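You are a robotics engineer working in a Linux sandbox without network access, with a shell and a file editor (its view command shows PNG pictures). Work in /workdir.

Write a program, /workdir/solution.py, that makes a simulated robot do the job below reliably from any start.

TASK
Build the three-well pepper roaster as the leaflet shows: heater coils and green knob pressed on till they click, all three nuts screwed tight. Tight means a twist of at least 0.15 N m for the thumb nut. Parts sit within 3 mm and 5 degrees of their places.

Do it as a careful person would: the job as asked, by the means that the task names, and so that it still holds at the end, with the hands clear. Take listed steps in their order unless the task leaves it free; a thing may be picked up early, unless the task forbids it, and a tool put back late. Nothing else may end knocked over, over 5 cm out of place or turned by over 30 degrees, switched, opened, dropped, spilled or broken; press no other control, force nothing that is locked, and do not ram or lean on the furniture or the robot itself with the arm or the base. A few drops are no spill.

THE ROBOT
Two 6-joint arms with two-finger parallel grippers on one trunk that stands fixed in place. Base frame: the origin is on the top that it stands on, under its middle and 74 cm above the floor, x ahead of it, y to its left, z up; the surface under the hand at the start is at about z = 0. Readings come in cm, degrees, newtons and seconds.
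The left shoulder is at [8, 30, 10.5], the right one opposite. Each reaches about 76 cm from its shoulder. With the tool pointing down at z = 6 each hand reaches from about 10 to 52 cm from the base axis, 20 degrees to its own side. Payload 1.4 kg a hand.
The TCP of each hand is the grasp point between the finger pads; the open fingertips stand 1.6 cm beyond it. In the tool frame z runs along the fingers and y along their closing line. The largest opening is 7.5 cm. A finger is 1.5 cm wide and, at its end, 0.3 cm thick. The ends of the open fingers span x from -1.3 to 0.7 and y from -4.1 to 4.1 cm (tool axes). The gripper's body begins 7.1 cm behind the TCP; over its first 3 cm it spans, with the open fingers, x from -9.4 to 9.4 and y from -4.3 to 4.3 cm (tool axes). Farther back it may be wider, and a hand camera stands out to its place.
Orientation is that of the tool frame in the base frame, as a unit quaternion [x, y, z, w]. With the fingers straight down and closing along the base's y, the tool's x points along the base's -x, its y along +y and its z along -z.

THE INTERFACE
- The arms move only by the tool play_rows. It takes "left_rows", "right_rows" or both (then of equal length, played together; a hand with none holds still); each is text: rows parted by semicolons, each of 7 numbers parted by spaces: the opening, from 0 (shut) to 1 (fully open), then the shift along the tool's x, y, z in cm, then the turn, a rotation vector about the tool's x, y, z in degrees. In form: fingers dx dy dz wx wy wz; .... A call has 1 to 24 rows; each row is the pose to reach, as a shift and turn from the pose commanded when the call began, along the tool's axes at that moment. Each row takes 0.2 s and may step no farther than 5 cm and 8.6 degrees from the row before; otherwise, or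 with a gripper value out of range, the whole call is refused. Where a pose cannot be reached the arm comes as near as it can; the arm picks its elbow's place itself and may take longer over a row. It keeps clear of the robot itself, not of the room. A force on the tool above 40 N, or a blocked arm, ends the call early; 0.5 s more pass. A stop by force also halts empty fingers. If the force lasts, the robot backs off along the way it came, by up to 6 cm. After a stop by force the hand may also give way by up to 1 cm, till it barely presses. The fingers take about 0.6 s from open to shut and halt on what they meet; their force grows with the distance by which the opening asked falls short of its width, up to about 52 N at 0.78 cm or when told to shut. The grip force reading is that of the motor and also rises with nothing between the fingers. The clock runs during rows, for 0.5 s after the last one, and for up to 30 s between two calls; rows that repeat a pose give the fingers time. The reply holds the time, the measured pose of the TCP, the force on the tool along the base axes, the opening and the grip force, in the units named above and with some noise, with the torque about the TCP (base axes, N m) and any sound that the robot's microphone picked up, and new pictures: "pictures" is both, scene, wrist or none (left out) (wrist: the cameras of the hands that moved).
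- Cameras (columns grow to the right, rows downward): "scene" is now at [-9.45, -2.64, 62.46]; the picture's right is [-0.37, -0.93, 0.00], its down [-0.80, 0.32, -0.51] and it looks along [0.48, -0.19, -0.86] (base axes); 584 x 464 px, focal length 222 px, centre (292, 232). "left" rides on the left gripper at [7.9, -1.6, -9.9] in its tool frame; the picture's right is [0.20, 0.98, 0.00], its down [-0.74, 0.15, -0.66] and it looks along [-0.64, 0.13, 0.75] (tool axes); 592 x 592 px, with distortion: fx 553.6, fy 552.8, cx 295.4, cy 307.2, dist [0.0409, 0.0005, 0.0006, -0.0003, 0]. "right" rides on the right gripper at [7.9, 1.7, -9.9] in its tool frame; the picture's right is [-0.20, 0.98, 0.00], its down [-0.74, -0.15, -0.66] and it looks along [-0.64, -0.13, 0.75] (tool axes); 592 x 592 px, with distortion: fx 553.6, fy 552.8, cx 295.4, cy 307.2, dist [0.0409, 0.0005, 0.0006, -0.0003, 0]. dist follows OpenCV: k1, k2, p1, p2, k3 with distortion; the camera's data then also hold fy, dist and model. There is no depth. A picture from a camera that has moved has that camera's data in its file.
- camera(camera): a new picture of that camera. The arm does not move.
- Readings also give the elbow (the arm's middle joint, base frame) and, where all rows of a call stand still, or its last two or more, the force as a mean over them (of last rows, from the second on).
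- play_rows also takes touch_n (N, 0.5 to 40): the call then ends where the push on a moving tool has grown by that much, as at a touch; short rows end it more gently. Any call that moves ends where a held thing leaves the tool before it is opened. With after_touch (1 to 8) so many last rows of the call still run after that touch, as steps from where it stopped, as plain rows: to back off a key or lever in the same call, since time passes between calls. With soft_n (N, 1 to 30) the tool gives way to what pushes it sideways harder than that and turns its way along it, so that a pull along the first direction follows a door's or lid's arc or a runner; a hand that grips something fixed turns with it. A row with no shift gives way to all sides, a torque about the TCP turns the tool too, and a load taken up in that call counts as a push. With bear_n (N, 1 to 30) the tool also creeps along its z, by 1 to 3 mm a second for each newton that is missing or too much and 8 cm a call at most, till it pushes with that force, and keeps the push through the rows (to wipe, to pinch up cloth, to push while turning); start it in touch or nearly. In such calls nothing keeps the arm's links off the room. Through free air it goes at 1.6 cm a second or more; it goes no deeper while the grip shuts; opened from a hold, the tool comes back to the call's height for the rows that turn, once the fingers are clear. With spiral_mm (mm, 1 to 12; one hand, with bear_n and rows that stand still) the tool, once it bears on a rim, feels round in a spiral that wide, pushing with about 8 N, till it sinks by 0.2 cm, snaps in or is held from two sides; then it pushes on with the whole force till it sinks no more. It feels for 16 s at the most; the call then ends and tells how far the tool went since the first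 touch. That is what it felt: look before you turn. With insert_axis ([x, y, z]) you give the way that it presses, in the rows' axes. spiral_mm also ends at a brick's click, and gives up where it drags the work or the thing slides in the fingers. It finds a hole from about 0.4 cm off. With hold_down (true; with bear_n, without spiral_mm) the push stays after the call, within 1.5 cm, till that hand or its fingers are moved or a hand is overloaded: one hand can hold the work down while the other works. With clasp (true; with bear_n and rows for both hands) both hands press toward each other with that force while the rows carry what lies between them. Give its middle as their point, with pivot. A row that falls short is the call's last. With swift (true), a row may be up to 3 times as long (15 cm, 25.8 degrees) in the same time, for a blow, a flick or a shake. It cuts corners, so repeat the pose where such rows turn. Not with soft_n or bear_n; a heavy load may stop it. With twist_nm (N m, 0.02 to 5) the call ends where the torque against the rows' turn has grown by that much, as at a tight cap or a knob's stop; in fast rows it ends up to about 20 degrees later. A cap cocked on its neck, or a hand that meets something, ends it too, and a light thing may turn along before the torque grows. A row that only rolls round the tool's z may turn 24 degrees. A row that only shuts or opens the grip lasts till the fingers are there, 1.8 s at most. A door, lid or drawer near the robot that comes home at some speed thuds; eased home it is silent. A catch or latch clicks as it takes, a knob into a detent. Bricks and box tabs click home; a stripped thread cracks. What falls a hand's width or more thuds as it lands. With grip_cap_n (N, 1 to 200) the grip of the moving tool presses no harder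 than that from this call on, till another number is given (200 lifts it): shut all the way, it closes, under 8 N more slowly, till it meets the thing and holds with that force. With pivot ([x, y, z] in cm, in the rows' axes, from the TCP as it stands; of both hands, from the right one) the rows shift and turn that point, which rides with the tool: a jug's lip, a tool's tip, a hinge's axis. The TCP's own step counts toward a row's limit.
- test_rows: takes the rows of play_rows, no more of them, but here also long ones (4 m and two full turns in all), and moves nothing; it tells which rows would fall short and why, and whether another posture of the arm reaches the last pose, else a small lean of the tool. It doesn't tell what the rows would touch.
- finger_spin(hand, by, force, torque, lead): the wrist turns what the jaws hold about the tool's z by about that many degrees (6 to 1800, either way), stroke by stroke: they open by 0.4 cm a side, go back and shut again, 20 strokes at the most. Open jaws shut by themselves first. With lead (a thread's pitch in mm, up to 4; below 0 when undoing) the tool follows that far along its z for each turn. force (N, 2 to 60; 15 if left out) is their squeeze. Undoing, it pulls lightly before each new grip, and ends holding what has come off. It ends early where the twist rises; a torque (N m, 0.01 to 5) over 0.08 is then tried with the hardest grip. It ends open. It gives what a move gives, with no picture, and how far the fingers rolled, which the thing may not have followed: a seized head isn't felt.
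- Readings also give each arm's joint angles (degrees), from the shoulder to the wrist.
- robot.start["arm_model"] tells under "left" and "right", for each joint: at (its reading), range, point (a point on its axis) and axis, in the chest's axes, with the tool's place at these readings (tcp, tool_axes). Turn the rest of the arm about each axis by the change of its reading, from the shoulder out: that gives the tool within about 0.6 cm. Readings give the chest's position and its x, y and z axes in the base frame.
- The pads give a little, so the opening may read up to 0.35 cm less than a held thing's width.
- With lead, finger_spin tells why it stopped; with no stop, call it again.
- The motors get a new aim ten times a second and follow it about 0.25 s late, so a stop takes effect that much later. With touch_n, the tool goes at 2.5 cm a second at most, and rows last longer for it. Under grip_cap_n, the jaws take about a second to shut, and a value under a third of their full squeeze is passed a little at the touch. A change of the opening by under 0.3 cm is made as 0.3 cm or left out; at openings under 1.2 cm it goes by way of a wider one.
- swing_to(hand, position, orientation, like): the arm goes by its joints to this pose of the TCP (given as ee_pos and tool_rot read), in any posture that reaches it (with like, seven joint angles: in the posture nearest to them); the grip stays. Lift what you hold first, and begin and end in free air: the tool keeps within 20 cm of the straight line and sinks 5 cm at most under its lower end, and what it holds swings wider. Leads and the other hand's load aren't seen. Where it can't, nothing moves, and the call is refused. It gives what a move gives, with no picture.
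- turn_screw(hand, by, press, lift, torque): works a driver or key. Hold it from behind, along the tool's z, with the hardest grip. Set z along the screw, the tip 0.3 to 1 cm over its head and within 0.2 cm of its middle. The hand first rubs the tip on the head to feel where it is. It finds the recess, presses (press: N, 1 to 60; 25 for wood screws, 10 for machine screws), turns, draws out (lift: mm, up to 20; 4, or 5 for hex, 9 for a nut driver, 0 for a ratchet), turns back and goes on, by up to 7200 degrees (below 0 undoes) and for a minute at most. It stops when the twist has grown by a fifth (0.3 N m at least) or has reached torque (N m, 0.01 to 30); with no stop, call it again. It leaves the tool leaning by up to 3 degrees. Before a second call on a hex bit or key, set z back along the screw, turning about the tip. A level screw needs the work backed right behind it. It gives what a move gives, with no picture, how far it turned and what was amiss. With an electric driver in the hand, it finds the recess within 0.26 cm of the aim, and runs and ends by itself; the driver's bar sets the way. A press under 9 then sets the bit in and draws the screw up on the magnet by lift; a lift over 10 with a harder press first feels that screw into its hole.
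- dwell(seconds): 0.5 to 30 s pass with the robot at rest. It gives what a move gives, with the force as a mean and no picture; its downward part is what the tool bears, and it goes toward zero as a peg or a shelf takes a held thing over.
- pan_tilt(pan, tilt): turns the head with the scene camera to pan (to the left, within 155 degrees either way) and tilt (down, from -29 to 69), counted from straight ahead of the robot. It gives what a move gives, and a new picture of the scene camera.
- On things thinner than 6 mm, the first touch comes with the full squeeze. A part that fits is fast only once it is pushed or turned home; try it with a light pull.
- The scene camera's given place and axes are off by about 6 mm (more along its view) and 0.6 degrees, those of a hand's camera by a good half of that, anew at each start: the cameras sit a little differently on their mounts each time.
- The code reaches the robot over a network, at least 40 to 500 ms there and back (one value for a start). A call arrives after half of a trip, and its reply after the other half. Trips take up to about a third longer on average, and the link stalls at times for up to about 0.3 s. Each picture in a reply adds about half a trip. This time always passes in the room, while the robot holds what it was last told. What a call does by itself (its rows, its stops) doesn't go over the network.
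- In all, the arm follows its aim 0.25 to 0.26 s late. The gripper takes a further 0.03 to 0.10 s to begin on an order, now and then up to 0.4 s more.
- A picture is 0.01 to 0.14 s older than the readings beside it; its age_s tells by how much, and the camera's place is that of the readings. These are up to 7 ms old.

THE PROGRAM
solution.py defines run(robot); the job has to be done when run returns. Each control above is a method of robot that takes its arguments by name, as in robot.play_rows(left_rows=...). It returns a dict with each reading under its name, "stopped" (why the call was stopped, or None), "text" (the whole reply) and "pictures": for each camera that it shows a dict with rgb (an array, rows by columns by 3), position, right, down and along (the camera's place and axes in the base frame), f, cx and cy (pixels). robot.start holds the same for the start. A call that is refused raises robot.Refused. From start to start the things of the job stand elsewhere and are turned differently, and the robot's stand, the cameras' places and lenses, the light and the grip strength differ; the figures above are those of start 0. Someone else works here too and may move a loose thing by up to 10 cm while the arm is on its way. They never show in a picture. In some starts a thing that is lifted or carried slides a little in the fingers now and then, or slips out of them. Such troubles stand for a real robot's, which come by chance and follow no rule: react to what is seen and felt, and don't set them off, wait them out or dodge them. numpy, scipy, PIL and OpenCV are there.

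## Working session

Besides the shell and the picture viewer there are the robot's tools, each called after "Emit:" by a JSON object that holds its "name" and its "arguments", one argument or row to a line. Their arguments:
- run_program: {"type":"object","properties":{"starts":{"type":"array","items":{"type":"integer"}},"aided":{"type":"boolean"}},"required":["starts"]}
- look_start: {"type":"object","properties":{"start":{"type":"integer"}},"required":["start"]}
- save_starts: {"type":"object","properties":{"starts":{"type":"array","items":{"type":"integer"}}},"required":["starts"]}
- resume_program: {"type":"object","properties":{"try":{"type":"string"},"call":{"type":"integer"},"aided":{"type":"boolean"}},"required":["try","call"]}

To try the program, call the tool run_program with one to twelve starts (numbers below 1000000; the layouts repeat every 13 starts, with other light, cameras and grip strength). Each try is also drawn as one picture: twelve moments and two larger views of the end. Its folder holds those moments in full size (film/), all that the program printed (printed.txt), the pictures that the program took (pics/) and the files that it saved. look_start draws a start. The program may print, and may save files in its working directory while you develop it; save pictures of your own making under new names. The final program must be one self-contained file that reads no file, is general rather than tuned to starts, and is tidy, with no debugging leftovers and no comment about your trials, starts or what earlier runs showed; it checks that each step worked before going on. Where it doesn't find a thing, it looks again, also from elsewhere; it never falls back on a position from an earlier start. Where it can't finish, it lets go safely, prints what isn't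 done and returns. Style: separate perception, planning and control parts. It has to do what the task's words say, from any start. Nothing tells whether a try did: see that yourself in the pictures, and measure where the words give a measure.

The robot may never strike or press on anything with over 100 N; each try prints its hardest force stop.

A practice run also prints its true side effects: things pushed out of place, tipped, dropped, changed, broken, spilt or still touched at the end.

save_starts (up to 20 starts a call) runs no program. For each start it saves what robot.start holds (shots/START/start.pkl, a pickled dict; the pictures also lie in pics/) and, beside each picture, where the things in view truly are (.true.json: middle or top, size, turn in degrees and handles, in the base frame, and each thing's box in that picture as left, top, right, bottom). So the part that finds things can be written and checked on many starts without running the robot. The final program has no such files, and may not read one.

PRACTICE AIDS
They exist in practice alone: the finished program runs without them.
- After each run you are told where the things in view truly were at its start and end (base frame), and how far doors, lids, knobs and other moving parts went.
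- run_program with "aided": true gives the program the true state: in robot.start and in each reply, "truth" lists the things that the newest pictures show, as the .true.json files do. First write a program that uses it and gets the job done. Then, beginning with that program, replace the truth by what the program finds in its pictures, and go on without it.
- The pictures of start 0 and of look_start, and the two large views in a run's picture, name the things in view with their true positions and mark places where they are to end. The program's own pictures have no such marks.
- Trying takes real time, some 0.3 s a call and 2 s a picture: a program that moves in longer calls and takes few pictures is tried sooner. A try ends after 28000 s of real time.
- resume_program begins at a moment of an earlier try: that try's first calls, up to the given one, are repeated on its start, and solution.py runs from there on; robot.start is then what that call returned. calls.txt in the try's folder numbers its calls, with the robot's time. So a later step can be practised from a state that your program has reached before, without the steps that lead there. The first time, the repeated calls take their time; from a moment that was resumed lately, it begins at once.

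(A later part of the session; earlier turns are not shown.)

```bash
cd /workdir/dev; cat p6_plan.py p7_control.py
```

```text
# ======================================================================================
# Planning: free space, routes and viewpoints. Joint angles here are the true ones.
# ======================================================================================
FAR_ENOUGH, TRAVEL_GAP, LEAST_ROOM = 4.0, 2.5, 2.5


class Trouble(Exception):
    """A step cannot go on as planned."""


def _skin(block, spacing):
    """Points on the sides and ends of a block."""
    rings = [ring for low, high in zip(block, block[1:]) for ring in
             np.linspace(low, high, 2 + int(np.linalg.norm(high - low, axis=1).max() / spacing))[:-1]] + [block[-1]]
    lines = [(ring[k], ring[k - 1]) for ring in rings for k in range(4)]
    lines += [((ring[0] + ring[3]) / 2, (ring[1] + ring[2]) / 2) for ring in (block[0], block[-1])]
    return np.vstack([np.linspace(start, end, 1 + int(np.linalg.norm(end - start) / spacing), endpoint=False)
                      for start, end in lines])


def _beads(capsules):
    """Capsules as strings of spheres, in rows of x, y, z and radius."""
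    return np.vstack([np.linspace(np.r_[start, radius], np.r_[end, radius], 2 + int(np.linalg.norm(end - start) / radius))
                      for start, end, radius in capsules])


def _as_beads(points, radius):
    return np.c_[points, np.broadcast_to(radius, len(points))]


_FINGER_SKIN = np.vstack([_skin(corners(FINGER[:4]), 0.6), _skin(corners(FINGER[3:]), 1.1)])
FINGER_BEADS = _as_beads(_FINGER_SKIN, 0.035 * (TIP - _FINGER_SKIN[:, 2]))
CASE_BEADS = {side: _as_beads(np.vstack([_skin(block, 1.3) for block in hand_blocks(side, 0)[2:]]), 0.4)
              for side in SHOULDER}


def hand_beads(side, gap):
    one = FINGER_BEADS + (0, gap / 2, 0, 0)
    return np.vstack([CASE_BEADS[side], one, one * (1, -1, 1, 1)])


def body_beads(body):
    beads = []
    for solid in body.solids:
        angles = np.linspace(0, 2 * np.pi, 6 + int(5 * solid.radius), endpoint=False)
        for height in np.linspace(solid.foot, solid.top, 2 + int((solid.top - solid.foot) / 3)):
            beads.append(np.c_[solid.x + solid.radius * np.cos(angles), solid.y + solid.radius * np.sin(angles),
                               np.full(len(angles), height)])
    return _as_beads(carry(body.frame, np.vstack(beads)), 0.0)


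def body_gap(beads, body):
    """The least distance between spheres and a body, up to FAR_ENOUGH."""
    local = (beads[:, :3] - body.place) @ body.frame[:3, :3]
    reach = FAR_ENOUGH + beads[:, 3]
    near = (local[:, 2] < body.height + reach) & (np.hypot(local[:, 0], local[:, 1]) < body.radius + reach)
    if not near.any():
        return FAR_ENOUGH
    (x, y, z), radii, least = local[near].T, beads[near, 3], FAR_ENOUGH
    for solid in body.solids:
        aside = np.hypot(x - solid.x, y - solid.y) - solid.radius
        for hole_x, hole_y, radius in solid.holes:
            aside = np.maximum(aside, radius - np.hypot(x - hole_x, y - hole_y))
        above = np.maximum(solid.foot - z, z - solid.top)
        distance = np.where((aside > 0) & (above > 0), np.hypot(aside, above), np.maximum(aside, above))
        least = min(least, (distance - radii).min())
    return least


class Space:
    """The room that one arm has, with what it holds, among the things as they are now believed to be.

    With `alone`, the other arm is taken to have made way. Below `floor` there may be things that are not known.
    """

    def __init__(self, world, side, load=None, ignore=(), alone=False, floor=0.0):
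        self.side, self.floor, hand = side, floor, world.hands[side]
        self.footing, self.errors, self.here = hand.footing, hand.errors(hand.joints), hand.true_joints
        self.bodies = world.bodies(without=[load, *ignore]) + FEET
        self.load = np.zeros((0, 4)) if load is None else body_beads(Body(SHAPES[load.kind], load.relative))
        other = world.hands[OTHER[side]]
        gripper = [(carry(other.frame, (x, 0, -7)), carry(other.frame, (0, 0, -1)), 4.5) for x in (-7, 7)]
        self.robot = _beads([POLE] + ([] if alone else arm_capsules(other.side, other.true_joints) + gripper))
        self.back, self.left, self.right = world.bounds

    def tool_at(self, joints):
        return self.footing @ tool_pose(self.side, joints)

    def room(self, joints):
        return -90.0 if joints is None else joint_room(joints - self.errors)

    def solve(self, tool, room=LEAST_ROOM):
        joints = joints_for(self.side, inverse(self.footing) @ tool)
        return joints if self.room(joints) >= room else None

    def gap(self, joints, opening, table=True):
        """The least distance of arm, hand and load from anything else. Without `table`, fingers may go near that."""
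        tool, capsules = self.tool_at(joints), arm_capsules(self.side, joints)
        held = np.vstack([hand_beads(self.side, opening), self.load])
        held[:, :3] = carry(tool, held[:, :3])
        upper, lower = _beads(capsules[:2]), _beads(capsules[2:])
        beads = np.vstack([lower, held])
        x, y, z, radii = beads.T
        leaflet = np.minimum(0.88 * (self.back + 0.52 * np.minimum(z, 28) - x), 99)
        walls = np.minimum(np.maximum(leaflet, np.minimum(z - 28, 72 - x)), np.minimum(self.left - y, y - self.right))
        over_table = (z - radii)[:None if table else len(lower) + len(CASE_BEADS[self.side])]
        least = min(FAR_ENOUGH, (walls - radii).min(), over_table.min() - self.floor)
        coarse = np.vstack([upper, lower, held[::12] + (0, 0, 0, 1.0)])
        least = min(least, (cdist(coarse[:, :3], self.robot[:, :3]) - coarse[:, 3:] - self.robot[:, 3]).min() - 1.0)
        low, high = (beads[:, :3] - radii[:, None]).min(0), (beads[:, :3] + radii[:, None]).max(0)
        for body in self.bodies:
            reach = max(body.radius, body.height) + FAR_ENOUGH
            if (body.place > low - reach).all() and (body.place < high + reach).all():
                least = min(least, body_gap(beads, body))
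        return least

    def raised(self, joints, height):
        """A posture with the TCP above its present place, leaning and drawn in no more than the arm needs."""
        tool = self.tool_at(joints)
        if tool[2, 3] >= height:
            return joints
        out = unit((tool[:3, 3] - SHOULDER[self.side]) * (1, 1, 0))
        changes = [(pull, pitch) for pull in (0, 2, 5, 9, 14, -3, -7, -12) for pitch in range(0, 66, 3)]
        for pull, pitch in sorted(changes, key=lambda change: 4 * abs(change[0]) + change[1]):
            found = self.solve(pose(np.r_[tool[:2, 3], height] - pull * out, turn(pitch * np.cross(out, UP)) @ tool[:3, :3]))
            if found is not None:
                return found
        return joints

    def ascent(self, joints, height):
        steps = [joints]
        start = self.tool_at(joints)[2, 3]
        for level in np.linspace(start, height, 2 + int(max(height - start, 0) / 3.5))[1:]:
            steps.append(self.raised(steps[-1], level))
        return steps

    def stride(self, start, end):
        """The length of a move, with turns counted as the way that they take the hand's corners."""
        motion = inverse(self.tool_at(start)) @ self.tool_at(end)
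        return max(np.linalg.norm(motion[:3, 3]), 0.55 * np.linalg.norm(turn_vector(motion[:3, :3])),
                   0.45 * np.abs(end - start).max())

    def dense(self, stops):
        return np.vstack([np.linspace(start, end, 1 + int(self.stride(start, end) / 1.5), endpoint=False)
                          for start, end in zip(stops, stops[1:])] + [stops[-1]])

    def _slack(self, path, opening, end_gaps, wanted):
        """The gaps along a path, or None where it comes closer to something than its ends require."""
        places = np.array([self.tool_at(joints)[:3, 3] for joints in path])
        needed = np.minimum.reduce([0.7 * max(gap, 0) + min(gap, 0) - 0.15 + 0.2 * np.linalg.norm(places - end, axis=1)
                                    for gap, end in zip(end_gaps, places[[0, -1]])])
        gaps = np.zeros(len(path))
        for index in np.argsort(np.arange(len(path)) % 4, kind="stable"):
            gaps[index] = self.gap(path[index], opening)
            if gaps[index] < min(needed[index], wanted):
                return None
        return gaps

    def route(self, goal, opening, start=None):
        """A clear path to these joint angles, and the gaps along it: straight, or else over the top."""
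        start = self.here if start is None else start
        end_gaps = [self.gap(joints, opening) for joints in (start, goal)]
        heights = [self.tool_at(joints)[2, 3] for joints in (start, goal)]
        tops = [0.0] + [top for top in (8, 12, 16, 20, 24, 28, 33, 39) if top > min(heights)]
        paths = {}
        for wanted, folded, top in product((TRAVEL_GAP, 1.6, 1.0, 0.6), (False, True), tops):
            if (folded, top) not in paths:
                up, down = self.ascent(start, top), self.ascent(goal, top)[::-1]
                between = [np.r_[end[0], PARKED[1:5], end[5]] for end in (up[-1], down[0])] if folded else []
                paths[folded, top] = self.dense(up + between + down)
            gaps = self._slack(paths[folded, top], opening, end_gaps, wanted)
            if gaps is not None:
                return paths[folded, top], gaps
        raise Trouble(f"the {self.side} arm has no clear way")

    def viewpoints(self, target, distance, opening=WIDEST, elevations=(50, 65, 85), azimuths=range(0, 360, 30)):
        """Postures from which the hand's camera sees a point, the handiest first."""
        found, mount = [], inverse(CAMERA_MOUNT[self.side])
        for elevation in elevations:
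            for azimuth in azimuths:
                camera = about_z(azimuth) @ about_y(-90 - elevation)
                for roll in range(0, 360, 30):
                    frame = pose(target - distance * camera[:, 2], camera @ about_z(roll) @ about_x(-9))
                    joints = self.solve(frame @ mount, 6.0)
                    if joints is not None and abs(joints[4] - 90) < 60:
                        found.append(joints)
        for joints in sorted(found, key=lambda joints: np.linalg.norm((joints - self.here) * (1, 1, 1, 0.6, 0.6, 0.4))):
            if self.gap(joints, opening) >= TRAVEL_GAP + 0.5:
                yield joints


# ======================================================================================
# Planning: where the parts go, and how to hold them
# ======================================================================================
class Grip:
    """How a kind of part is handled.

    tip: height of the fingertips on the part; width: what lies between them; aside: a wall pinch's way from the axis;
    opening, release: the gap before taking it and after; gates: heights over its seat at which it enters a guide;
    rest: the height to which it sinks without being pressed or turned.
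    """

    def __init__(self, tip, width, opening, release, gates, rest=0.0, aside=0.0):
        self.tip, self.width, self.opening, self.release = tip, width, opening, release
        self.gates, self.rest, self.aside = gates, rest, aside


GRIPS = {"coil": Grip(5.3, 7.0, WIDEST, WIDEST, (0.65,), rest=0.12), "well": Grip(8.6, 6.0, WIDEST, 7.2, (7.4,)),
         "shell": Grip(8.8, 0.35, 2.6, 1.4, (13.2, 8.2, 1.45), aside=8.86), "plate": Grip(0.9, 1.6, 3.6, 3.0, (2.0,)),
         "nut": Grip(0.35, 2.25, 4.0, 3.6, (1.6,), rest=0.7), "lid": Grip(1.75, 1.75, 3.8, 3.2, (0.7,)),
         "knob": Grip(0.45, 2.6, 4.4, 3.5, (0.95,), rest=0.3)}
SEATS = {"coil": [ring + FLOOR * UP for ring in RINGS], "well": [ring + FLOOR * UP for ring in RINGS],
         "shell": [LEDGE * UP], "plate": [13.6 * UP], "nut": [rod + 14.0 * UP for rod in RODS],
         "lid": [ring + 13.7 * UP for ring in RINGS], "knob": [SHAFT + 2.3 * UP]}
HOVER, NUT_GRIP_LIFT, THREAD_PITCH = 1.0, 0.25, 0.1
PITCHES = (0, 7, 14, 21, 28, 35, 42, 50, -10, -20)


def grasp_pose(kind, pitch, flank):
    """The tool's pose in the frame of a part that it takes with heading zero."""
    grip, rotation = GRIPS[kind], hand_rotation(0.0, pitch)
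    depth = Body(SHAPES[kind], np.eye(4)).height - grip.tip
    pad = rotation @ (-0.15, 0.0, TIP - 0.45 * depth)
    lowest = (corners(FINGER[:2]).reshape(-1, 3) @ rotation[2]).min()
    return pose((-pad[0], flank * grip.aside, grip.tip - lowest), rotation)


def clearing_lift(kind):
    """How far the open hand rises to be clear of a part."""
    return Body(SHAPES[kind], np.eye(4)).height - GRIPS[kind].tip + HOVER


class Stance:
    """A way to stand at a part or a seat: the part's yaw in the frame of that place, and how good it is."""

    def __init__(self, yaw, merit):
        self.yaw, self.merit = yaw, merit


def best_stance(space, frame, grasp, lifts, opening, yaws=range(0, 360, 6), least_gap=0.1):
    """Of the yaws of a grasp about a frame's axis, the one with the most room at all the lifts, or None."""
    reachable = []
    for yaw in yaws:
        tool, postures = frame @ pose(rotation=about_z(yaw)) @ grasp, []
        for lift in lifts:
            postures.append(space.solve(shifted(tool, lift * UP)))
            if postures[-1] is None:
                break
        else:
            room = min(space.room(joints) for joints in postures)
            twisted = max(abs(joints[4] - 90) + 0.25 * abs(joints[5]) for joints in postures)
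            reachable.append((0.08 * min(room, 12.0) - 0.006 * twisted, yaw, postures))
    best = None
    for ease, yaw, postures in sorted(reachable, key=lambda found: -found[0]):
        gap = 1.5
        for joints in postures:
            if gap >= least_gap and (best is None or ease + 1.5 * np.sqrt(gap) > best.merit):
                gap = min(gap, space.gap(joints, opening, table=False))
        if gap >= least_gap and (best is None or ease + 1.5 * np.sqrt(gap) > best.merit):
            best = Stance(yaw, ease + 1.5 * np.sqrt(gap))
    return best


def pick_stance(space, part, grasp, yaws=range(0, 360, 6)):
    lift = clearing_lift(part.kind)
    return best_stance(space, part.frame, grasp, (lift, 0.0, lift / 2), GRIPS[part.kind].opening, yaws)


def seat_stance(space, kind, seat, grasp, turned=0.0):
    """`turned` is the yaw of the grasp on a part that has to sit the right way round."""
    grip = GRIPS[kind]
    top = max(grip.gates[0] + HOVER + 0.5, clearing_lift(kind))
    yaws = turned + np.arange(0, 360, PERIOD.get(kind, 6))
    bottom = NUT_GRIP_LIFT if kind == "nut" else 0.0
    return best_stance(space, seat, grasp, [top, *np.arange(bottom, top - 1, 2.0)], grip.release, yaws)


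class Plan:
    """Which arm takes a part with which grasp, and how it stands for taking and for setting it down."""

    def __init__(self, side, pitch, grasp, pick, seat, merit):
        self.side, self.pitch, self.grasp, self.pick, self.seat, self.merit = side, pitch, grasp, pick, seat, merit


def plan_transfer(world, part, seat):
    """The best plan for bringing a part to a seat, or None. Grasps that have failed on it are shunned."""
    grip, own, best = GRIPS[part.kind], Body(SHAPES[part.kind], np.eye(4)), None
    spaces = [Space(world, side, None, [part], alone=True) for side in SHOULDER]
    for pitch, space, flank in product(PITCHES, spaces, (-1, 1) if grip.aside else (0,)):
        cost = 0.022 * abs(pitch) + 0.25 * part.failed_grasps.count((space.side, pitch))
        grasp, case = grasp_pose(part.kind, pitch, flank), CASE_BEADS[space.side].copy()
        case[:, :3] = carry(grasp, case[:, :3])
        if body_gap(case, own) < 0.5 or (best is not None and 2.8 - cost < best.merit):
            continue
        for yaws in [[yaw] for yaw in range(0, 360, 6)] if part.kind in PERIOD else [range(0, 360, 6)]:
            pick = pick_stance(space, part, grasp, yaws)
            stance = pick and seat_stance(space, part.kind, seat, grasp, pick.yaw)
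            if stance:
                merit = 0.7 * min(pick.merit, stance.merit) + 0.3 * stance.merit - cost
                if best is None or merit > best.merit:
                    best = Plan(space.side, pitch, grasp, pick, stance, merit)
    return best


def plan_turning(spaces, seat):
    """The arm and grasp that turn a nut on this seat farthest in a stroke, with the stroke's first and last yaw."""
    found = []
    for space, pitch in product(spaces, PITCHES[1:6]):
        grasp = grasp_pose("nut", pitch, 0)

        def fits(yaw):
            tool = seat @ pose(rotation=about_z(yaw)) @ grasp
            postures = [space.solve(shifted(tool, lift * UP), 5.0) for lift in (NUT_GRIP_LIFT, 1.0, 2.5)]
            return (all(joints is not None for joints in postures) and abs(postures[0][4] - 90) < 40
                    and space.gap(postures[0], GRIPS["nut"].opening, table=False) > 0.15)
        stance = seat_stance(space, "nut", seat, grasp)
        if stance:
            first, last = (stance.yaw + step * len(list(takewhile(fits, stance.yaw + step * np.arange(1, 30))))
                           for step in (3.0, -3.0))
            found.append((first - last - 1.5 * pitch, space.side, grasp, first, last))
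    if not found:
        raise Trouble("no arm can turn the nut")
    return max(found, key=lambda choice: choice[0])[1:]


def free_spots(world, part):
    """A few places on the table where a part can be stood, those in best reach of both arms first."""
    places = table_grid(4.0).reshape(-1, 3)
    places = places[world.free_for(part, places, 3.0) & world.within_bounds(places, part.body.radius + 3)]
    return [pose(place) for place in sorted(places, key=lambda place: flat_distance(place, (28, 0)))[:25:2]]


def next_transfer(world, kind):
    """Pairs the loose parts of a kind with the free seats. Gives the hardest pair, with its plan if there is one."""
    parts = [part for part in world.parts if part.kind == kind and part.known]
    free = [seat for seat in SEATS[kind] if not any(part.seated and part.seat is seat for part in parts)]
    loose = [part for part in parts if not part.seated]
    loose = [part for part in loose if part.carrier is world.base][:1] or loose
    if not loose:
        raise Trouble(f"a {kind} is not to be found")
    plans = [[plan_transfer(world, part, world.base.frame @ pose(seat))
              if part.carrier is None or part.seat is seat else None for seat in free] for part in loose]
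    merits = np.array([[-9.0 if plan is None else plan.merit for plan in row] for row in plans])
    rows = np.arange(len(loose))
    pairing = min(permutations(range(len(free)), len(loose)), key=lambda order: np.exp(-2 * merits[rows, order]).sum())
    row = np.argmin(merits[rows, pairing])
    return loose[row], free[pairing[row]], plans[row][pairing[row]]


# ======================================================================================
# Control: moving the soft arms exactly, and pushing with a known force
# ======================================================================================
MOST_ROWS, ROW_SHIFT, ROW_TURN = 24, 4.9, 8.5
SHAKE, CALMING = FRICTION * (1, 1, -1, 1, 1, 1), np.linspace(1.5, 0.6, 8)
SLUGGISH = np.array([0.0, 0.0, 0.0, 0.4, 0.4, 0.4])
REST_NOISE, AIM_DOUBT = 0.1, 0.5
FULL_GRIP = 200
ASIDE = {"left": -30.0, "right": -55.0}


class Arm:
    """Drives one arm in joint space.

    `aim` is the posture that is believed to be commanded: the one to which the arm goes when shaken free of friction.
    """

    def __init__(self, rig, side):
        self.rig, self.side, self.hand = rig, side, rig.world.hands[side]
        self.aim, self.doubt, self.opening, self.load = None, AIM_DOUBT, WIDEST, None
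        self.force, self.twist, self.sounds = np.zeros(3), 0.0, []

    def read(self, reply):
        rotation = Rotation.from_quat(reply[self.side + "_tool_rot"]).as_matrix()
        joints = joints_for(self.side, pose(reply[self.side + "_ee_pos"], rotation))
        if joints is None:
            joints = np.delete(reply[self.side + "_joint angles"], 2)
        if self.aim is None:
            self.aim, self.doubt = joints, AIM_DOUBT
        else:
            self.doubt = min(np.hypot(self.doubt, 0.004 * np.abs(joints - self.hand.joints).max() + 0.02), AIM_DOUBT)
        self.hand.read(joints, joints - self.aim, reply[self.side + "_finger_gap"])
        self.force, self.twist = np.array(reply[self.side + "_contact_force"]), reply[self.side + "_moment"][2]

    def space(self, floor=0.0):
        return Space(self.rig.world, self.side, self.load, floor=floor)

    def aim_for(self, joints, force=0.0, point=ORIGIN):
        """The command that brings the true joints here while the tool bears down at a point with a force."""
        pushes = [(-force * UP, point)]
        if self.load is not None:
            tool = self.hand.footing @ tool_pose(self.side, joints)
            pushes.append((WEIGHT[self.load.kind] * UP, (tool @ self.load.relative)[:3, 3]))
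        torques = sum(np.degrees(joint_twists(self.side, joints, at)[:3]).T @ push for push, at in pushes) / 100
        return joints - self.hand.errors(joints) + torques / STIFFNESS

    def _next_rows(self, aims):
        """Takes one call's postures off a list, with more between those far apart. Gives their rows, and the last."""
        start, before, rows = inverse(tool_pose(self.side, self.aim)), self.aim, [np.zeros(6)]
        while aims and len(rows) <= MOST_ROWS and np.linalg.norm(rows[-1][3:]) < 120:
            row = motion_twist(start @ tool_pose(self.side, aims[0]), ORIGIN)
            if (np.linalg.norm((row - rows[-1]).reshape(2, 3), axis=1) > (ROW_SHIFT, ROW_TURN)).any():
                aims.insert(0, (before + aims[0]) / 2)
            else:
                before = aims.pop(0)
                rows.append(row)
        return ";".join(" ".join(f"{value:.4f}" for value in (self.opening / WIDEST, *row)) for row in rows[1:]), before

    def play(self, aims, opening=None, may_stop=False, **options):
        """Plays these commanded postures, one a row. Gives the last reply."""
        lead_in = np.linspace(self.aim, aims[0], 2 + int(np.abs(aims[0] - self.aim).max() / 2.5))[1:-1]
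        aims = list(np.clip(np.vstack([lead_in, aims]), JOINT_LOW + 0.3, JOINT_HIGH - 0.3))
        self.opening = self.opening if opening is None else opening
        while True:
            rows, last = self._next_rows(aims)
            reply = self.rig.robot.play_rows(**{self.side + "_rows": rows}, **options)
            self.aim = None if reply["stopped"] else last
            self.sounds += [reply["heard"]] if reply.get("heard") else []
            self.rig.read(reply)
            if reply["stopped"] and not may_stop:
                raise Trouble(f"the {self.side} arm was {reply['stopped']}")
            if reply["stopped"] or not aims:
                return reply

    def grip(self, opening, force=FULL_GRIP):
        self.play([self.aim] * 2, opening, grip_cap_n=force)

    def view(self):
        """A picture from the hand's camera, with the arm at rest."""
        return self.rig.view(self.side, self.play([self.aim], pictures="wrist"))

    def travel(self, goal, opening=None, floor=0.0):
        """Goes to a posture by a clear way."""
        space = self.space(floor)
        self.follow(space, *space.route(goal, max(opening or 0.0, self.hand.gap)), opening)

    def follow(self, space, path, gaps, opening=None):
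        """Goes along a path, the slower the closer it comes to things."""
        lengths = np.array([space.stride(start, end) for start, end in zip(path, path[1:])]) + 1e-3
        speeds = np.clip(0.5 + 0.85 * ndimage.minimum_filter1d(gaps, 3), 0.6, 3.8)
        way = np.r_[0, np.cumsum(lengths)]
        speeds = np.minimum(speeds, np.sqrt(1.0 + 1.6 * np.minimum(way, way[-1] - way)))
        times = np.r_[0, np.cumsum(2 * lengths / (speeds[1:] + speeds[:-1]))]
        moments = np.linspace(0, times[-1], 2 + int(times[-1]))[1:]
        self._lead(np.array([np.interp(moments, times, column) for column in np.transpose(path)]).T, opening, 0.0)

    def withdraw(self, height):
        """Goes straight up till the TCP is this high, leaning only where the arm is too short for that."""
        space = self.space()
        path = space.dense(space.ascent(space.here, height))
        if len(path) > 2:
            self.follow(space, path, 0.25 * np.arange(len(path)))

    def park(self, swing=None):
        goal = np.r_[ASIDE[self.side] if swing is None else swing, PARKED[1:]]
        if np.abs(self.hand.true_joints - goal).max() > 8:
            self.travel(goal)

    def go_above(self, tool, lifts, opening=None):
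        """Travels to the first of these heights above a pose that the arm can reach."""
        space = self.space()
        postures = [space.solve(shifted(tool, lift * UP), 0.5) for lift in lifts]
        postures = [joints for joints in postures if joints is not None]
        if not postures:
            raise Trouble(f"the {self.side} arm is too short")
        self.travel(postures[0], opening)

    def _postures(self, tools):
        path = [joints_for(self.side, inverse(self.hand.footing) @ tool) for tool in tools]
        if any(joints is None or joint_room(joints - self.hand.errors(joints)) < -1 for joints in path):
            raise Trouble(f"the {self.side} arm is too short")
        return path

    def _line(self, tool, speed):
        """True joint angles along the straight way to a pose, `speed` cm apart."""
        start = self.hand.frame
        twist = motion_twist(tool @ inverse(start), start[:3, 3])
        count = 1 + int(max(np.linalg.norm(twist[:3]), 0.2 * np.linalg.norm(twist[3:])) / speed)
        return self._postures([twist_motion(share * twist, start[:3, 3]) @ start
                               for share in np.linspace(0, 1, count + 1)[1:]])

    def _lead(self, path, opening, haste, force=0.0, point=ORIGIN, **options):
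        """Plays a path with each joint led by its friction, and the sluggish wrist by its speed."""
        steps, ways = np.diff([self.hand.true_joints, *path], axis=0), [np.zeros(6)]
        for step in steps:
            ways.append(np.clip(ways[-1] + step / 0.5, -1, 1))
        leads = 0.85 * FRICTION * ways[1:] + haste * SLUGGISH * np.vstack([steps[1:], np.zeros(6)])
        self.play([self.aim_for(joints, force, point) + lead for joints, lead in zip(path, leads)], opening, **options)

    def sweep(self, tools, opening, force, point, **options):
        """Goes through these poses, one a row, and bears down at a point."""
        self._lead(self._postures(tools), opening, 1.0, force, point, **options)

    def rise(self, height):
        self._lead(self._line(shifted(self.hand.frame, height * UP), 0.6), None, 0.0)

    def ease(self, tool, speed, calming=CALMING):
        """Goes straight to a pose under a fine shake that frees the joints of friction, and then dies away."""
        line = self._line(tool, speed)
        aims = [self.aim_for(joints) for joints in line]
        sizes = np.r_[np.full((len(aims) + 1) // 2, 1.1), calming]
        shake = np.repeat(sizes * (-1) ** np.arange(len(sizes))[::-1], 2)
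        middles = np.vstack([aims, np.tile(aims[-1], (len(shake) - len(aims), 1))])
        self.play(np.vstack([middles + shake[:, None] * SHAKE, aims[-1]]))
        return line[-1]

    def miss(self, tool):
        """How far the fingertips, or the foot of the load, are from where this pose has them."""
        spot = TIP * UP if self.load is None else self.load.relative[:3, 3]
        return np.linalg.norm((carry(self.hand.frame, spot) - carry(tool, spot)) * (1, 1, 0.5))

    def settle(self, tool, within, tries=4):
        """Brings the tool to a nearby pose in free air. How it misses tells what is truly commanded."""
        for _ in range(tries):
            goal = self.ease(tool, 0.6)
            gain = self.doubt ** 2 / (self.doubt ** 2 + REST_NOISE ** 2)
            self.aim = self.aim + max(gain, 0.4) * np.clip(self.hand.true_joints - goal, -2.5, 2.5)
            self.doubt *= np.sqrt(1 - gain)
            if self.miss(tool) < within:
                break

    def push(self, tool, point, forces, shake=0.0):
        """Bears down at a point with these forces, one a row. Tells whether the force limit ended that."""
        joints = self._postures([tool])[0]
        aims = np.array([self.aim_for(joints, force, point) for force in forces])
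        aims[:-1] += shake * np.outer((-1) ** (np.arange(len(aims) - 1) // 2), SHAKE)
        return bool(self.play(aims, may_stop=True)["stopped"])


class Rig:
    """The robot with its two arms, and the world that its readings and pictures keep up to date."""

    def __init__(self, robot):
        self.robot, self.world = robot, World()
        self.arms = {side: Arm(self, side) for side in SHOULDER}
        self.read(robot.start)

    def read(self, reply):
        for arm in self.arms.values():
            arm.read(reply)

    def view(self, name, reply=None):
        """The picture of a camera in a reply, or a new one, with the robot masked out."""
        reply = self.robot.camera(camera=name) if reply is None else reply
        view = self.world.view(name, reply["pictures"][name])
        if name in self.world.uncalibrated and self.arms[name].load is None and self.world.observe_fingers(view):
            self.world.uncalibrated.remove(name)
        self.world.mask_robot(view)
        return view

    def use(self, side):
        """Gives an arm, with the other one out of its way."""
        self.arms[OTHER[side]].park()
        return self.arms[side]
```

```bash
cd /workdir/dev; cat p8_job.py; cat dbg.py x5.py x4.py mk.sh
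```

```text
# ======================================================================================
# The job: looking for the parts
# ======================================================================================
SAFE_HEIGHT, MOST_LOOKS = 24.0, 12


class Scout:
    """Moves the cameras about till the parts are known."""

    def __init__(self, rig):
        self.rig, self.world = rig, rig.world

    def take_in(self, view):
        """Checks all the known parts that a view shows, and searches it for the others."""
        self.world.find_all(view, self.world.built())
        self.world.check_loose(view)
        for kind in COUNTS:
            self.world.search(view, kind)
        if len(self.world.built()) == 1:
            self.world.orient_base(view)
        self.world.take_bounds()
        self.world.note_searched(view)

    def look_at(self, side, target, distance, elevations=(50, 65, 85)):
        """The view of a point from a hand's camera, or None if the arm cannot get there."""
        arm, floor = self.rig.use(side), max([0.0] + [part.body.height for part in self.world.missing()])
        for joints in islice(arm.space(floor).viewpoints(target, distance, elevations=elevations), 3):
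            try:
                arm.travel(joints, WIDEST, floor)
            except Trouble:
                continue
            return arm.view()
        return None

    def overlook(self, swing=None):
        """The scene camera's view with the arms drawn in."""
        for arm in self.rig.arms.values():
            arm.park(swing)
        return self.rig.view("scene")

    def search(self):
        """Looks for whatever is missing: from above, with the arms one way and the other, then from close by."""
        for swing in (None, 20.0):
            if self.world.missing():
                self.take_in(self.overlook(swing))
        for count in range(MOST_LOOKS):
            spot = self.world.likeliest_spot(self.world.missing()[0]) if self.world.missing() else None
            if spot is None:
                break
            for side in sorted(SHOULDER, key=lambda side: abs(flat_distance(SHOULDER[side], spot) - 28)):
                view = self.look_at(side, spot, 40.0, (60, 75, 88) if count % 2 else (75, 88))
                if view is not None:
                    self.take_in(view)
                    break

    def measure_base(self):
        """Both hands see the base from close by, which also tells how each arm is off its readings."""
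        for side in SHOULDER:
            view = self.look_at(side, self.world.base.place + 6 * UP, 34.0)
            if view is not None:
                self.take_in(view)

    def survey(self):
        for arm in self.rig.arms.values():
            self.rig.view(arm.side, self.rig.robot.start)
            arm.withdraw(30.0)
        for _ in range(2):
            self.search()
            if self.world.base.known:
                return self.measure_base()
            self.world.unsearched[:] = 1.0
        raise Trouble("the base is not to be found")

    def follow_base(self):
        """Finds the base again after it has been moved, by the largest thing on it."""
        view, base = self.overlook(), self.world.base
        outer = max(self.world.built(), key=lambda part: self.world.edges_in_view(view, part))
        base.loosen(spread_of((5, 5, 0), (0, 0, 8)))
        self.world.find(view, outer, (0,))
        self.world.find_all(view, self.world.built())

    def refresh(self, kind):
        """Makes sure that the picture of the table is up to date before a part of this kind is fetched."""
        self.take_in(self.rig.view("scene"))
        if self.world.missing():
            self.search()
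        if self.world.missing(kind):
            self.world.unsearched[:] = 1.0


# ======================================================================================
# The job: taking a part and fitting it
# ======================================================================================
NUDGES = [(0, 0, 0), (0, 0, 0), (0.16, 0, 0), (-0.16, 0, 0), (0, 0.16, 0), (0, -0.16, 0)]
PRESSES, LIGHT_PULL = (8, 15, 22, 28, 33, 37, 52), 4.5
RUNNING_GRIP, TIGHT, STIFFENING = 20, 0.25, 0.09


class BaseMoved(Trouble):
    """The base is not where it was."""


def holds(arm, kind):
    return abs(arm.hand.gap + 0.1 - GRIPS[kind].width) < min(0.45, 0.5 * GRIPS[kind].width)


class Fitter:
    def __init__(self, rig):
        self.rig, self.world, self.base = rig, rig.world, rig.world.base

    def look(self, arm, part):
        """Finds a part with the hand's camera. At the base, all that is built tells where the hand is."""
        view = arm.view()
        if part.carrier is None:
            return self.world.find(view, part).good and not self.world.check_loose(view, without=[part])
        fits = self.world.find_all(view, [other for other in self.world.built() if other is not part])
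        if fits and max(fit.share for fit in fits.values()) < 0.2:
            raise BaseMoved("the base is not where it was")
        return self.world.find(view, part, least_share=0.35).good

    def height(self, part, goal):
        """How far a part is above a pose on the base."""
        return part.place[2] - (self.base.frame @ goal)[2, 3]

    def tool_for(self, part, goal, lift=0.0):
        """Where the tool has to be for the held part to be this far above a pose on the base."""
        return shifted(self.base.frame @ goal, lift * UP) @ inverse(part.relative)

    @staticmethod
    def check_hold(arm, kind):
        if not holds(arm, kind):
            raise Trouble(f"the fingers do not hold the {kind}")

    def keep_sight(self, arm, part):
        if not self.look(arm, part):
            self.world.lose(part)
            raise Trouble(f"the {part.kind} is not where it was")

    def pick(self, arm, part, plan):
        grip, lift = GRIPS[part.kind], clearing_lift(part.kind)
        hold = pose(rotation=about_z(plan.pick.yaw)) @ plan.grasp
        within = np.clip(0.3 * (grip.opening - grip.width), 0.1, 0.2)
        arm.go_above(part.frame @ hold, (lift + 3, lift + 1.5, lift), grip.opening)
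        for count in range(4):
            self.keep_sight(arm, part)
            if count and arm.miss(shifted(part.frame @ hold, (lift - 0.4) * UP)) < 1.3 * within:
                break
            arm.settle(shifted(part.frame @ hold, (lift - 0.4) * UP), within)
        arm.ease(part.frame @ hold, 0.4)
        self.keep_sight(arm, part)
        if arm.miss(part.frame @ hold) > 0.4:
            raise Trouble(f"the fingers do not get round the {part.kind}")
        relative = inverse(arm.hand.frame) @ part.frame
        arm.grip(0.0)
        self.check_hold(arm, part.kind)
        squared = pose(rotation=aligning(relative[:3, 2], unit(relative[:3, 2] * (1, 0, 1)))) @ relative
        squared[1, 3] = inverse(hold)[1, 3]
        part.ride(arm.hand, squared)
        arm.load = part
        arm.rise(2.5)
        self.check_hold(arm, part.kind)
        self.world.find(arm.view(), part, least_share=0.35)

    def bring(self, arm):
        """Carries the held part over its seat. Gives the pose on the base that it is to take."""
        part, top = arm.load, GRIPS[arm.load.kind].gates[0] + HOVER
        stance = seat_stance(Space(self.world, arm.side, None, [part]), part.kind, self.base.frame @ pose(part.seat),
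                             inverse(part.relative))
        if stance is None:
            raise Trouble(f"the {arm.side} arm cannot set the {part.kind} down")
        goal = pose(part.seat, about_z(stance.yaw))
        arm.go_above(self.tool_for(part, goal), top + np.array([5.0 if part.kind == "knob" else 2.5, 1.5, 0.5, 0.0]))
        self.check_hold(arm, part.kind)
        part.loosen(part.play)
        self.look(arm, part)
        arm.settle(self.tool_for(part, goal, top), 0.15, tries=2)
        self.look(arm, part)
        return goal

    def align(self, arm, goal, lift):
        """Holds the part exactly over a pose, as checked in a picture."""
        for _ in range(3):
            arm.settle(self.tool_for(arm.load, goal, lift), 0.06)
            self.look(arm, arm.load)
            if arm.miss(self.tool_for(arm.load, goal, lift)) < 0.09:
                break

    def sink(self, arm, goal, gate, bottom):
        """Lowers the part through a gate in short stages. Tells whether it followed."""
        first = max(gate - 0.8, bottom)
        for level in np.linspace(first, bottom, 1 + int(np.ceil((first - bottom) / 2.5))):
            arm.ease(self.tool_for(arm.load, goal, level), 0.15 if level == first else 0.45, CALMING[3::2])
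            if self.height(arm.load, goal) > level + 0.35:
                return False
        return True

    def lower(self, arm, goal):
        """Threads the held part through its gates. Where it hangs, it is lifted and tried again a little aside."""
        grip = GRIPS[arm.load.kind]
        for gate, bottom in zip(grip.gates, [gate + 0.5 for gate in grip.gates[1:]] + [grip.rest - 0.1]):
            for nudge in NUDGES:
                self.align(arm, shifted(goal, nudge), gate + 0.35)
                if self.sink(arm, shifted(goal, nudge), gate, bottom):
                    break
                arm.rise(max(gate + 0.6 - self.height(arm.load, goal), 0.3))
                arm.load.loosen(arm.load.play)
                self.base.loosen(0.3 * self.base.play)
                self.look(arm, arm.load)
            else:
                raise Trouble(f"the {arm.load.kind} does not go in")

    def press(self, arm, goal):
        """Pushes the held part home, harder and harder till it clicks. Without a click, a light pull tells."""
        part, before = arm.load, 0.0
        tool = shifted(arm.hand.frame, -max(self.height(part, goal), 0.0) * UP)
        for force in PRESSES:
            if "snap" in str(arm.sounds):
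                break
            stopped = arm.push(tool, part.place, np.r_[np.linspace(before, force, 4)[1:], force], 0.5)
            before = 0.0 if stopped else force
        arm.push(tool, part.place, np.linspace(before, 0, 5))
        if "snap" not in str(arm.sounds):
            pressed = self.height(part, goal)
            arm.push(tool, part.place, np.full(12, -LIGHT_PULL), 1.0)
            if self.height(part, goal) > pressed + 0.2 or pressed > 0.3:
                raise Trouble(f"the {part.kind} did not click")
            arm.push(tool, part.place, np.zeros(3))

    @staticmethod
    def let_go(arm, kind):
        arm.load = None
        arm.grip(GRIPS[kind].release)
        arm.rise(clearing_lift(kind))

    def sits_right(self, arm, part):
        """Looks whether a part that has been let go rests on its seat."""
        part.loosen(spread_of((0, 0, 0.1), 0))
        seen = self.look(arm, part)
        off = part.relative[:3, 3] - part.seat
        return seen and off[2] < GRIPS[part.kind].rest + 0.25 and np.hypot(*off[:2]) < 0.3 and lean(part.relative) < 4

    def fit(self, arm):
        """Puts the held part in its place and checks that it sits there."""
        part, pressed = arm.load, arm.load.kind in ("coil", "knob")
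        goal = self.bring(arm)
        arm.sounds = []
        self.lower(arm, goal)
        if pressed:
            self.press(arm, goal)
        part.sit_on(self.base, goal if pressed else shifted(goal, 0.93 * GRIPS[part.kind].rest * UP))
        part.seated = part.fast = pressed
        self.let_go(arm, part.kind)
        self.base.loosen(0.2 * self.base.play)
        if not (self.sits_right(arm, part) or pressed):
            arm.withdraw(arm.hand.frame[2, 3] + 4)
            if not self.sits_right(arm, part):
                raise Trouble(f"the {part.kind} does not sit right")
        part.seated, part.fast = True, part.kind != "nut"

    def put_down(self, arm):
        """Stands the held part on a free spot of the table."""
        part, space = arm.load, Space(self.world, arm.side, None, [arm.load])
        for spot in free_spots(self.world, part):
            stance = best_stance(space, spot, inverse(part.relative), (5, 0, 2.5), GRIPS[part.kind].release, least_gap=1.0)
            if stance:
                frame = spot @ pose(rotation=about_z(stance.yaw))
                arm.go_above(frame @ inverse(part.relative), (5, 3))
                self.world.find(arm.view(), part, least_share=0.35)
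                arm.settle(shifted(frame, 1.5 * UP) @ inverse(part.relative), 0.2)
                arm.ease(shifted(frame, -0.35 * UP) @ inverse(part.relative), 0.2)
                part.stand_at(part.frame, 0.5)
                return self.let_go(arm, part.kind)
        raise Trouble(f"there is no room to put the {part.kind} down")

    def screw(self, nut):
        """Turns a nut that sits on its rod, stroke by stroke, till it is tight."""
        opening, goal = GRIPS["nut"].opening, pose(nut.seat)
        side, grasp, first, last = plan_turning([Space(self.world, side, None, [nut], alone=True) for side in SHOULDER],
                                                self.base.frame @ goal)
        arm, yaw, free_twists = self.rig.use(side), (first + last) / 2, []

        def tool(angle):
            return self.base.frame @ goal @ pose(max(self.height(nut, goal), NUT_GRIP_LIFT) * UP, about_z(angle)) @ grasp

        def stroke(start, end, gap, **options):
            count = 1 + int(abs(end - start) / 7.5)
            shares = np.r_[0.0, 0.4, np.arange(1, count), count - 0.4, count] / count
            arm.sweep([tool(start + share * (end - start)) for share in shares], gap, 0.0 if gap else 1.5, nut.place, **options)
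            return end

        arm.go_above(tool(yaw), (3.5, 2.5, 1.8), opening)
        self.look(arm, nut)
        arm.settle(tool(yaw), 0.12, tries=3)
        for count in range(int(3600 / (first - last))):
            stroke(yaw, first, opening)
            if count % 3 == 0:
                self.look(arm, nut)
            arm.grip(0.0)
            self.check_hold(arm, "nut")
            yaw = stroke(first, first - 20, 0.0)
            free_twists.append(arm.twist)
            twists = [arm.twist - np.median(free_twists)]
            while max(twists[-3:]) > STIFFENING and max(twists) < TIGHT and yaw - 7 > last:
                yaw = stroke(yaw, yaw - 7, 0.0)
                twists.append(arm.twist - np.median(free_twists))
            log('    stroke',count,'%.0f'%(first-last),'free %.2f'%np.median(free_twists),np.array(twists),'h %.2f'%self.height(nut,goal))
            if max(twists) >= TIGHT and self.height(nut, goal) < 0.2:
                nut.sit_on(self.base, goal)
                nut.fast = True
                return self.let_go(arm, "nut")
            yaw = stroke(yaw, last, 0.0, grip_cap_n=RUNNING_GRIP)
            nut.local = shifted(nut.local, -np.clip(self.height(nut, goal), 0.0, (first - last) / 360 * THREAD_PITCH) * UP)
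            nut.loosen(spread_of((0, 0, 0.03), 0))
            arm.grip(opening)
        raise Trouble("the nut did not get tight")


# ======================================================================================
# The job: the leaflet's steps
# ======================================================================================
STEPS = ("coil", "well", "shell", "plate", "nut", "lid", "knob")
MOST_SETBACKS = 8


class Job:
    def __init__(self, robot):
        self.rig = Rig(robot)
        self.world, self.arms = self.rig.world, self.rig.arms
        self.scout, self.fitter = Scout(self.rig), Fitter(self.rig)
        self.tries_in_hand = 0

    def undone(self, kind):
        return [part for part in self.world.parts if part.kind == kind and not part.fast]

    def fetch(self, kind):
        """Picks up the next part of a kind. One that no arm can bring to its seat is first stood nearer by."""
        self.scout.refresh(kind)
        part, seat, direct = next_transfer(self.world, kind)
        plan = direct or next(filter(None, (plan_transfer(self.world, part, spot)
                                            for spot in free_spots(self.world, part)[:4])), None)
        if plan is None:
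            raise Trouble(f"no arm can take the {kind}")
        part.seat, self.tries_in_hand = seat, 0 if direct else 2
        part.failed_grasps.append((plan.side, plan.pitch))
        self.fitter.pick(self.rig.use(plan.side), part, plan)

    def advance(self, kind):
        """Does the next thing toward having all parts of a kind in place."""
        busy = [arm for arm in self.arms.values() if arm.load is not None]
        on_rods = [part for part in self.undone(kind) if part.seated]
        if busy and self.tries_in_hand < 2:
            self.tries_in_hand += 1
            self.fitter.fit(busy[0])
        elif busy:
            self.fitter.put_down(busy[0])
        elif on_rods:
            self.fitter.screw(on_rods[0])
        else:
            self.fetch(kind)

    def recover(self, kind, trouble):
        """Takes stock of what the hands hold, and draws them clear of the work."""
        for arm in self.arms.values():
            if arm.load is not None and not holds(arm, kind):
                self.world.lose(arm.load)
                arm.load = None
            if arm.load is None and arm.opening < GRIPS[kind].release:
                arm.grip(GRIPS[kind].opening)
            arm.withdraw(SAFE_HEIGHT + (0.0 if arm.load is None else GRIPS[kind].tip - 4))
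        if isinstance(trouble, BaseMoved):
            self.scout.follow_base()

    def step(self, kind):
        """One of the leaflet's steps, taken up again after each setback."""
        setbacks, trouble = 0, None
        for _ in range(3 * (COUNTS[kind] + MOST_SETBACKS)):
            try:
                if trouble is not None:
                    self.recover(kind, trouble)
                if not self.undone(kind):
                    return
                trouble = None
                self.advance(kind)
            except (Trouble, self.rig.robot.Refused) as error:
                setbacks, trouble = setbacks + 1, error
                print(f"Setback: {error}.")
                if setbacks > MOST_SETBACKS:
                    break
        raise Trouble(f"the step with the {kind} cannot be finished")

    def build(self):
        self.scout.survey()
        for kind in STEPS:
            self.step(kind)

    def wind_up(self):
        """Puts down what is still held, and takes the hands clear."""
        for arm in self.arms.values():
            try:
                if arm.load is not None:
                    self.fitter.put_down(arm)
                arm.withdraw(SAFE_HEIGHT)
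                arm.park()
            except (Trouble, self.rig.robot.Refused) as error:
                print(f"The {arm.side} hand could not be taken clear: {error}.")

    def report(self):
        left = [f"{len(self.undone(kind))} {kind}(s)" for kind in STEPS if self.undone(kind)]
        print("Not fitted: " + ", ".join(left) + "." if left else "The roaster is built.")


def run(robot):
    job = Job(robot)
    try:
        job.build()
    except (Trouble, robot.Refused) as error:
        print(f"Stopped: {error}.")
    job.wind_up()
    job.report()
import pickle,time,json,os,sys,traceback,types
np.set_printoptions(precision=2,suppress=True,linewidth=220)
_src=open('/workdir/dev/dv.py').read()
exec(_src[_src.index('def loadp'):_src.index('#END')])
LOG=open('log.txt','w')
def log(*a): print(*a,file=LOG,flush=True)
def say(*a): print(*a); log(*a)
class Spy:
    def __init__(s,robot,n=0): s.r=robot; s.n=n; s.start=robot.start; s.Refused=robot.Refused; s.last=robot.start; s.truth=robot.start.get('truth'); s.t=robot.start['time_s']
    def __getattr__(s,k):
        if k.startswith('__'): raise AttributeError(k)
        f=getattr(s.r,k)
        def g(**kw):
            r=f(**kw); s.n+=1; s.last=r; s.t=r.get('time_s',s.t)
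            if r.get('pictures') and r.get('truth'): s.truth=r['truth']
            ex=[l for l in r['text'].split('\n') if not l.startswith(('left','right','chest','head','time','truth','picture','stops so far'))]
            if ex and k!='camera': (log if ex==['heard: snap'] else say)('  [%d t=%.0f] %s'%(s.n,s.t,' | '.join(ex)[:300]))
            return r
        return g
JOB=[None]
def wrap(cls,name,after=None,before=None):
    old=getattr(cls,name)
    def f(self,*a,**k):
        b=before(self,*a,**k) if before else None
        r=old(self,*a,**k)
        if after: after(self,r,b,*a,**k)
        return r
    setattr(cls,name,f)
def N(): return JOB[0].rig.robot.n
def _view(self,v,b,name,reply=None):
    r=self.robot; v.tag='%03d_%s'%(r.n,name)
    p={k:x for k,x in (reply or r.last)['pictures'][name].items()}; p['rgb']=cv2.imencode('.png',np.asarray(p['rgb']))[1]
    cov=self.world.belief.cov; pickle.dump(dict(name=name,world=self.world,truth=r.truth,picture=p),open('v%s.pkl'%v.tag,'wb'))
wrap(Rig,'view',_view)
wrap(World,'find',lambda s,f,b,v,p,*a,**k: log('     %s %s %.2f/%d%s'%(getattr(v,'tag',''),p.kind,f.share,f.count,'' if f.good else '!'),f.twist))
wrap(Arm,'ease',lambda s,g,b,tool,*a,**k: log('    [%d] ease %s'%(N(),s.side),'miss %.2f'%s.miss(tool),s.hand.true_joints-g,'F',s.force))
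wrap(Arm,'push',lambda s,g,b,tool,pt,fs,*a,**k: log('    [%d] push %.0f'%(N(),fs[-1]),s.force,(s.hand.frame-tool)[:3,3],s.sounds))
PLAYS=[]
wrap(Arm,'play',lambda s,r,b,aims,*a,**k: PLAYS.append((N(),s.side,s.load and s.load.kind,np.array(aims[-3:]),s.hand.joints,s.force,s.twist,s.hand.gap,r[s.side+'_grasp_force'])))
def _sink(s,ok,b,arm,goal,gate,bottom): (log if ok else say)('   [%d] sink %s gate %.1f'%(N(),arm.load.kind,gate),ok,'from',b[0][:3],'to',rel(JOB[0],arm.load,goal),b[1])
wrap(Fitter,'sink',_sink,lambda s,arm,goal,gate,bottom:(rel(JOB[0],arm.load,goal),true_rel(JOB[0],arm.load)))
wrap(Fitter,'pick',lambda s,r,b,arm,part,plan: log('  [%d] picked gap %.2f'%(N(),arm.hand.gap),motion_twist(part.relative@pose(rotation=about_z(plan.pick.yaw))@plan.grasp,ORIGIN)),
   lambda s,arm,part,plan: log('[%d t=%.0f] pick'%(N(),s.rig.robot.t),part.kind,part.place[:2],plan.side,'pitch %.0f'%plan.pitch,plan.pick.yaw,plan.seat.yaw,'merit %.1f %.1f'%(plan.pick.merit,plan.seat.merit)))
wrap(Fitter,'fit',lambda s,r,p,arm: (log('  [%d] fitted'%N(),p.relative[:3,3]-p.seat,'lean %.1f'%lean(p.relative),true_rel(JOB[0],p)),save(JOB[0],p.kind+str(N()))),lambda s,arm: arm.load)
wrap(Fitter,'screw',lambda s,r,b,p: save(JOB[0],'tight'+str(N())))
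wrap(World,'lose',None,lambda s,p: say('  [%d] lose'%N(),p.kind,p.place))
wrap(Job,'recover',None,lambda s,k,t: (say('  [%d t=%.0f] recover'%(N(),s.rig.robot.t),k,[(a.hand.gap,a.hand.frame[:3,3].round(1).tolist()) for a in s.arms.values() if a.hand.frame[2,3]<27 or a.load]),log(t),save(s,'trouble%d'%N())))
wrap(Scout,'survey',lambda s,r,b: (audit(JOB[0]),save(JOB[0],'survey')))
wrap(Scout,'look_at',lambda s,r,b,side,t,*a,**k: log('  [%d] look_at'%N(),side,t,r is not None,[p.kind for p in s.world.missing()]))
def audit(job):
    W=job.world; ts=things(job); o=''
    for t in ts:
        F=truth_frame(t); k=KIND[t['name']]
        if not any(p.known and p.kind==k and flat_distance(p.place,F[:3,3])<3 for p in W.parts): o+=' UNMATCHED %s %s'%(k,F[:2,3])
    (say if o or W.missing() else log)('  survey t=%.0f missing'%job.rig.robot.t,[p.kind for p in W.missing()],o)
def rel(job,part,goal):
    D=inverse(job.world.base.frame@goal)@part.frame
    return np.r_[goal[:3,:3]@D[:3,3],goal[:3,:3]@turn_vector(D[:3,:3])]
def things(job):
    t=job.rig.robot.truth
    return [x for x in (t['things'] if isinstance(t,dict) else t or []) if x['name'] in KIND]
def true_rel(job,part):
    ts=things(job); c=[t for t in ts if KIND[t['name']]==part.kind]
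    if not c: return ''
    t=min(c,key=lambda t:flat_distance(t['centre'],part.place)); return 'TRUE %s %s tilt %s'%(t['centre'][:2],t['foot_top_z'],t['tilt'])
def save(job,name):
    r=job.rig.robot; job.rig.robot=None; pickle.dump((job,r.n,r.truth),open('ck_%s.pkl'%name,'wb')); job.rig.robot=r; log('CHECKPOINT',name,'call',r.n,'t',r.t); pickle.dump(PLAYS,open('plays.pkl','wb'))
def load(robot,path):
    import glob
    job,n,tr_=pickle.load(open(glob.glob('/workdir/runs/'+path)[0],'rb')); job.rig.robot=Spy(robot,n); job.rig.robot.truth=tr_; JOB[0]=job; return job
def fresh(robot):
    JOB[0]=Job(Spy(robot)); return JOB[0]
def fill(job):
    W=job.world; ts=things(job)
    for p in W.parts:
        if p.known and p.carrier is None and ts and not any(KIND[t['name']]==p.kind and flat_distance(p.place,truth_frame(t)[:3,3])<3 for t in ts): say('  not in truth',p.kind,p.place[:2])
    for t in ts:
        F=truth_frame(t); k=KIND[t['name']]; ps=[p for p in W.parts if p.kind==k]
        if k=='base' and W.base.known and abs(wrapped(bearing(W.base.frame[:3,0])-bearing(F[:3,0])))>20: W.base.known=False
        if not any(p.known and flat_distance(p.place,F[:3,3])<3 for p in ps):
            fr=[p for p in ps if not p.known]
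            (log if fr else say)('  filled' if fr else '  WRONG',k,F[:2,3])
            if fr: fr[0].stand_at(F,0.5)
    W.take_bounds()
_m=types.ModuleType('solmod'); sys.modules['solmod']=_m
for _k,_v in list(globals().items()):
    if isinstance(_v,type) and _k in ('Belief','Mounted','Hand','Part','World','Arm','Rig','Job','Grip','Body','Solid','Plan','Stance','Scout','Fitter','Trouble','BaseMoved'): _v.__module__='solmod'; setattr(_m,_k,_v)

def guarded(f):
    try: f()
    except (Trouble,JOB[0].rig.robot.Refused) as e: say('STOPPED',N(),e)
    except Exception: t=traceback.format_exc(); log(t); print('CRASH',N(),t[-350:]); save(JOB[0],'crash')
def conclude(job):
    guarded(job.wind_up); job.report(); job.rig.view('scene'); say('end call %d t=%.0f cpu=%.0f'%(N(),job.rig.robot.t,time.process_time())); save(job,'end')
def run(robot):
    job=fresh(robot); guarded(job.build); conclude(job)
def run(robot):
    job=fresh(robot)
    def go():
        job.scout.survey()
        for _ in range(1):
            job.fetch('knob'); save(job,'held'); job.advance('knob')
    guarded(go); conclude(job)
#!/bin/bash
cd /workdir/dev; cat p[0-9]_*.py dbg.py "$@" > ../solution.py; python -m py_compile ../solution.py
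```

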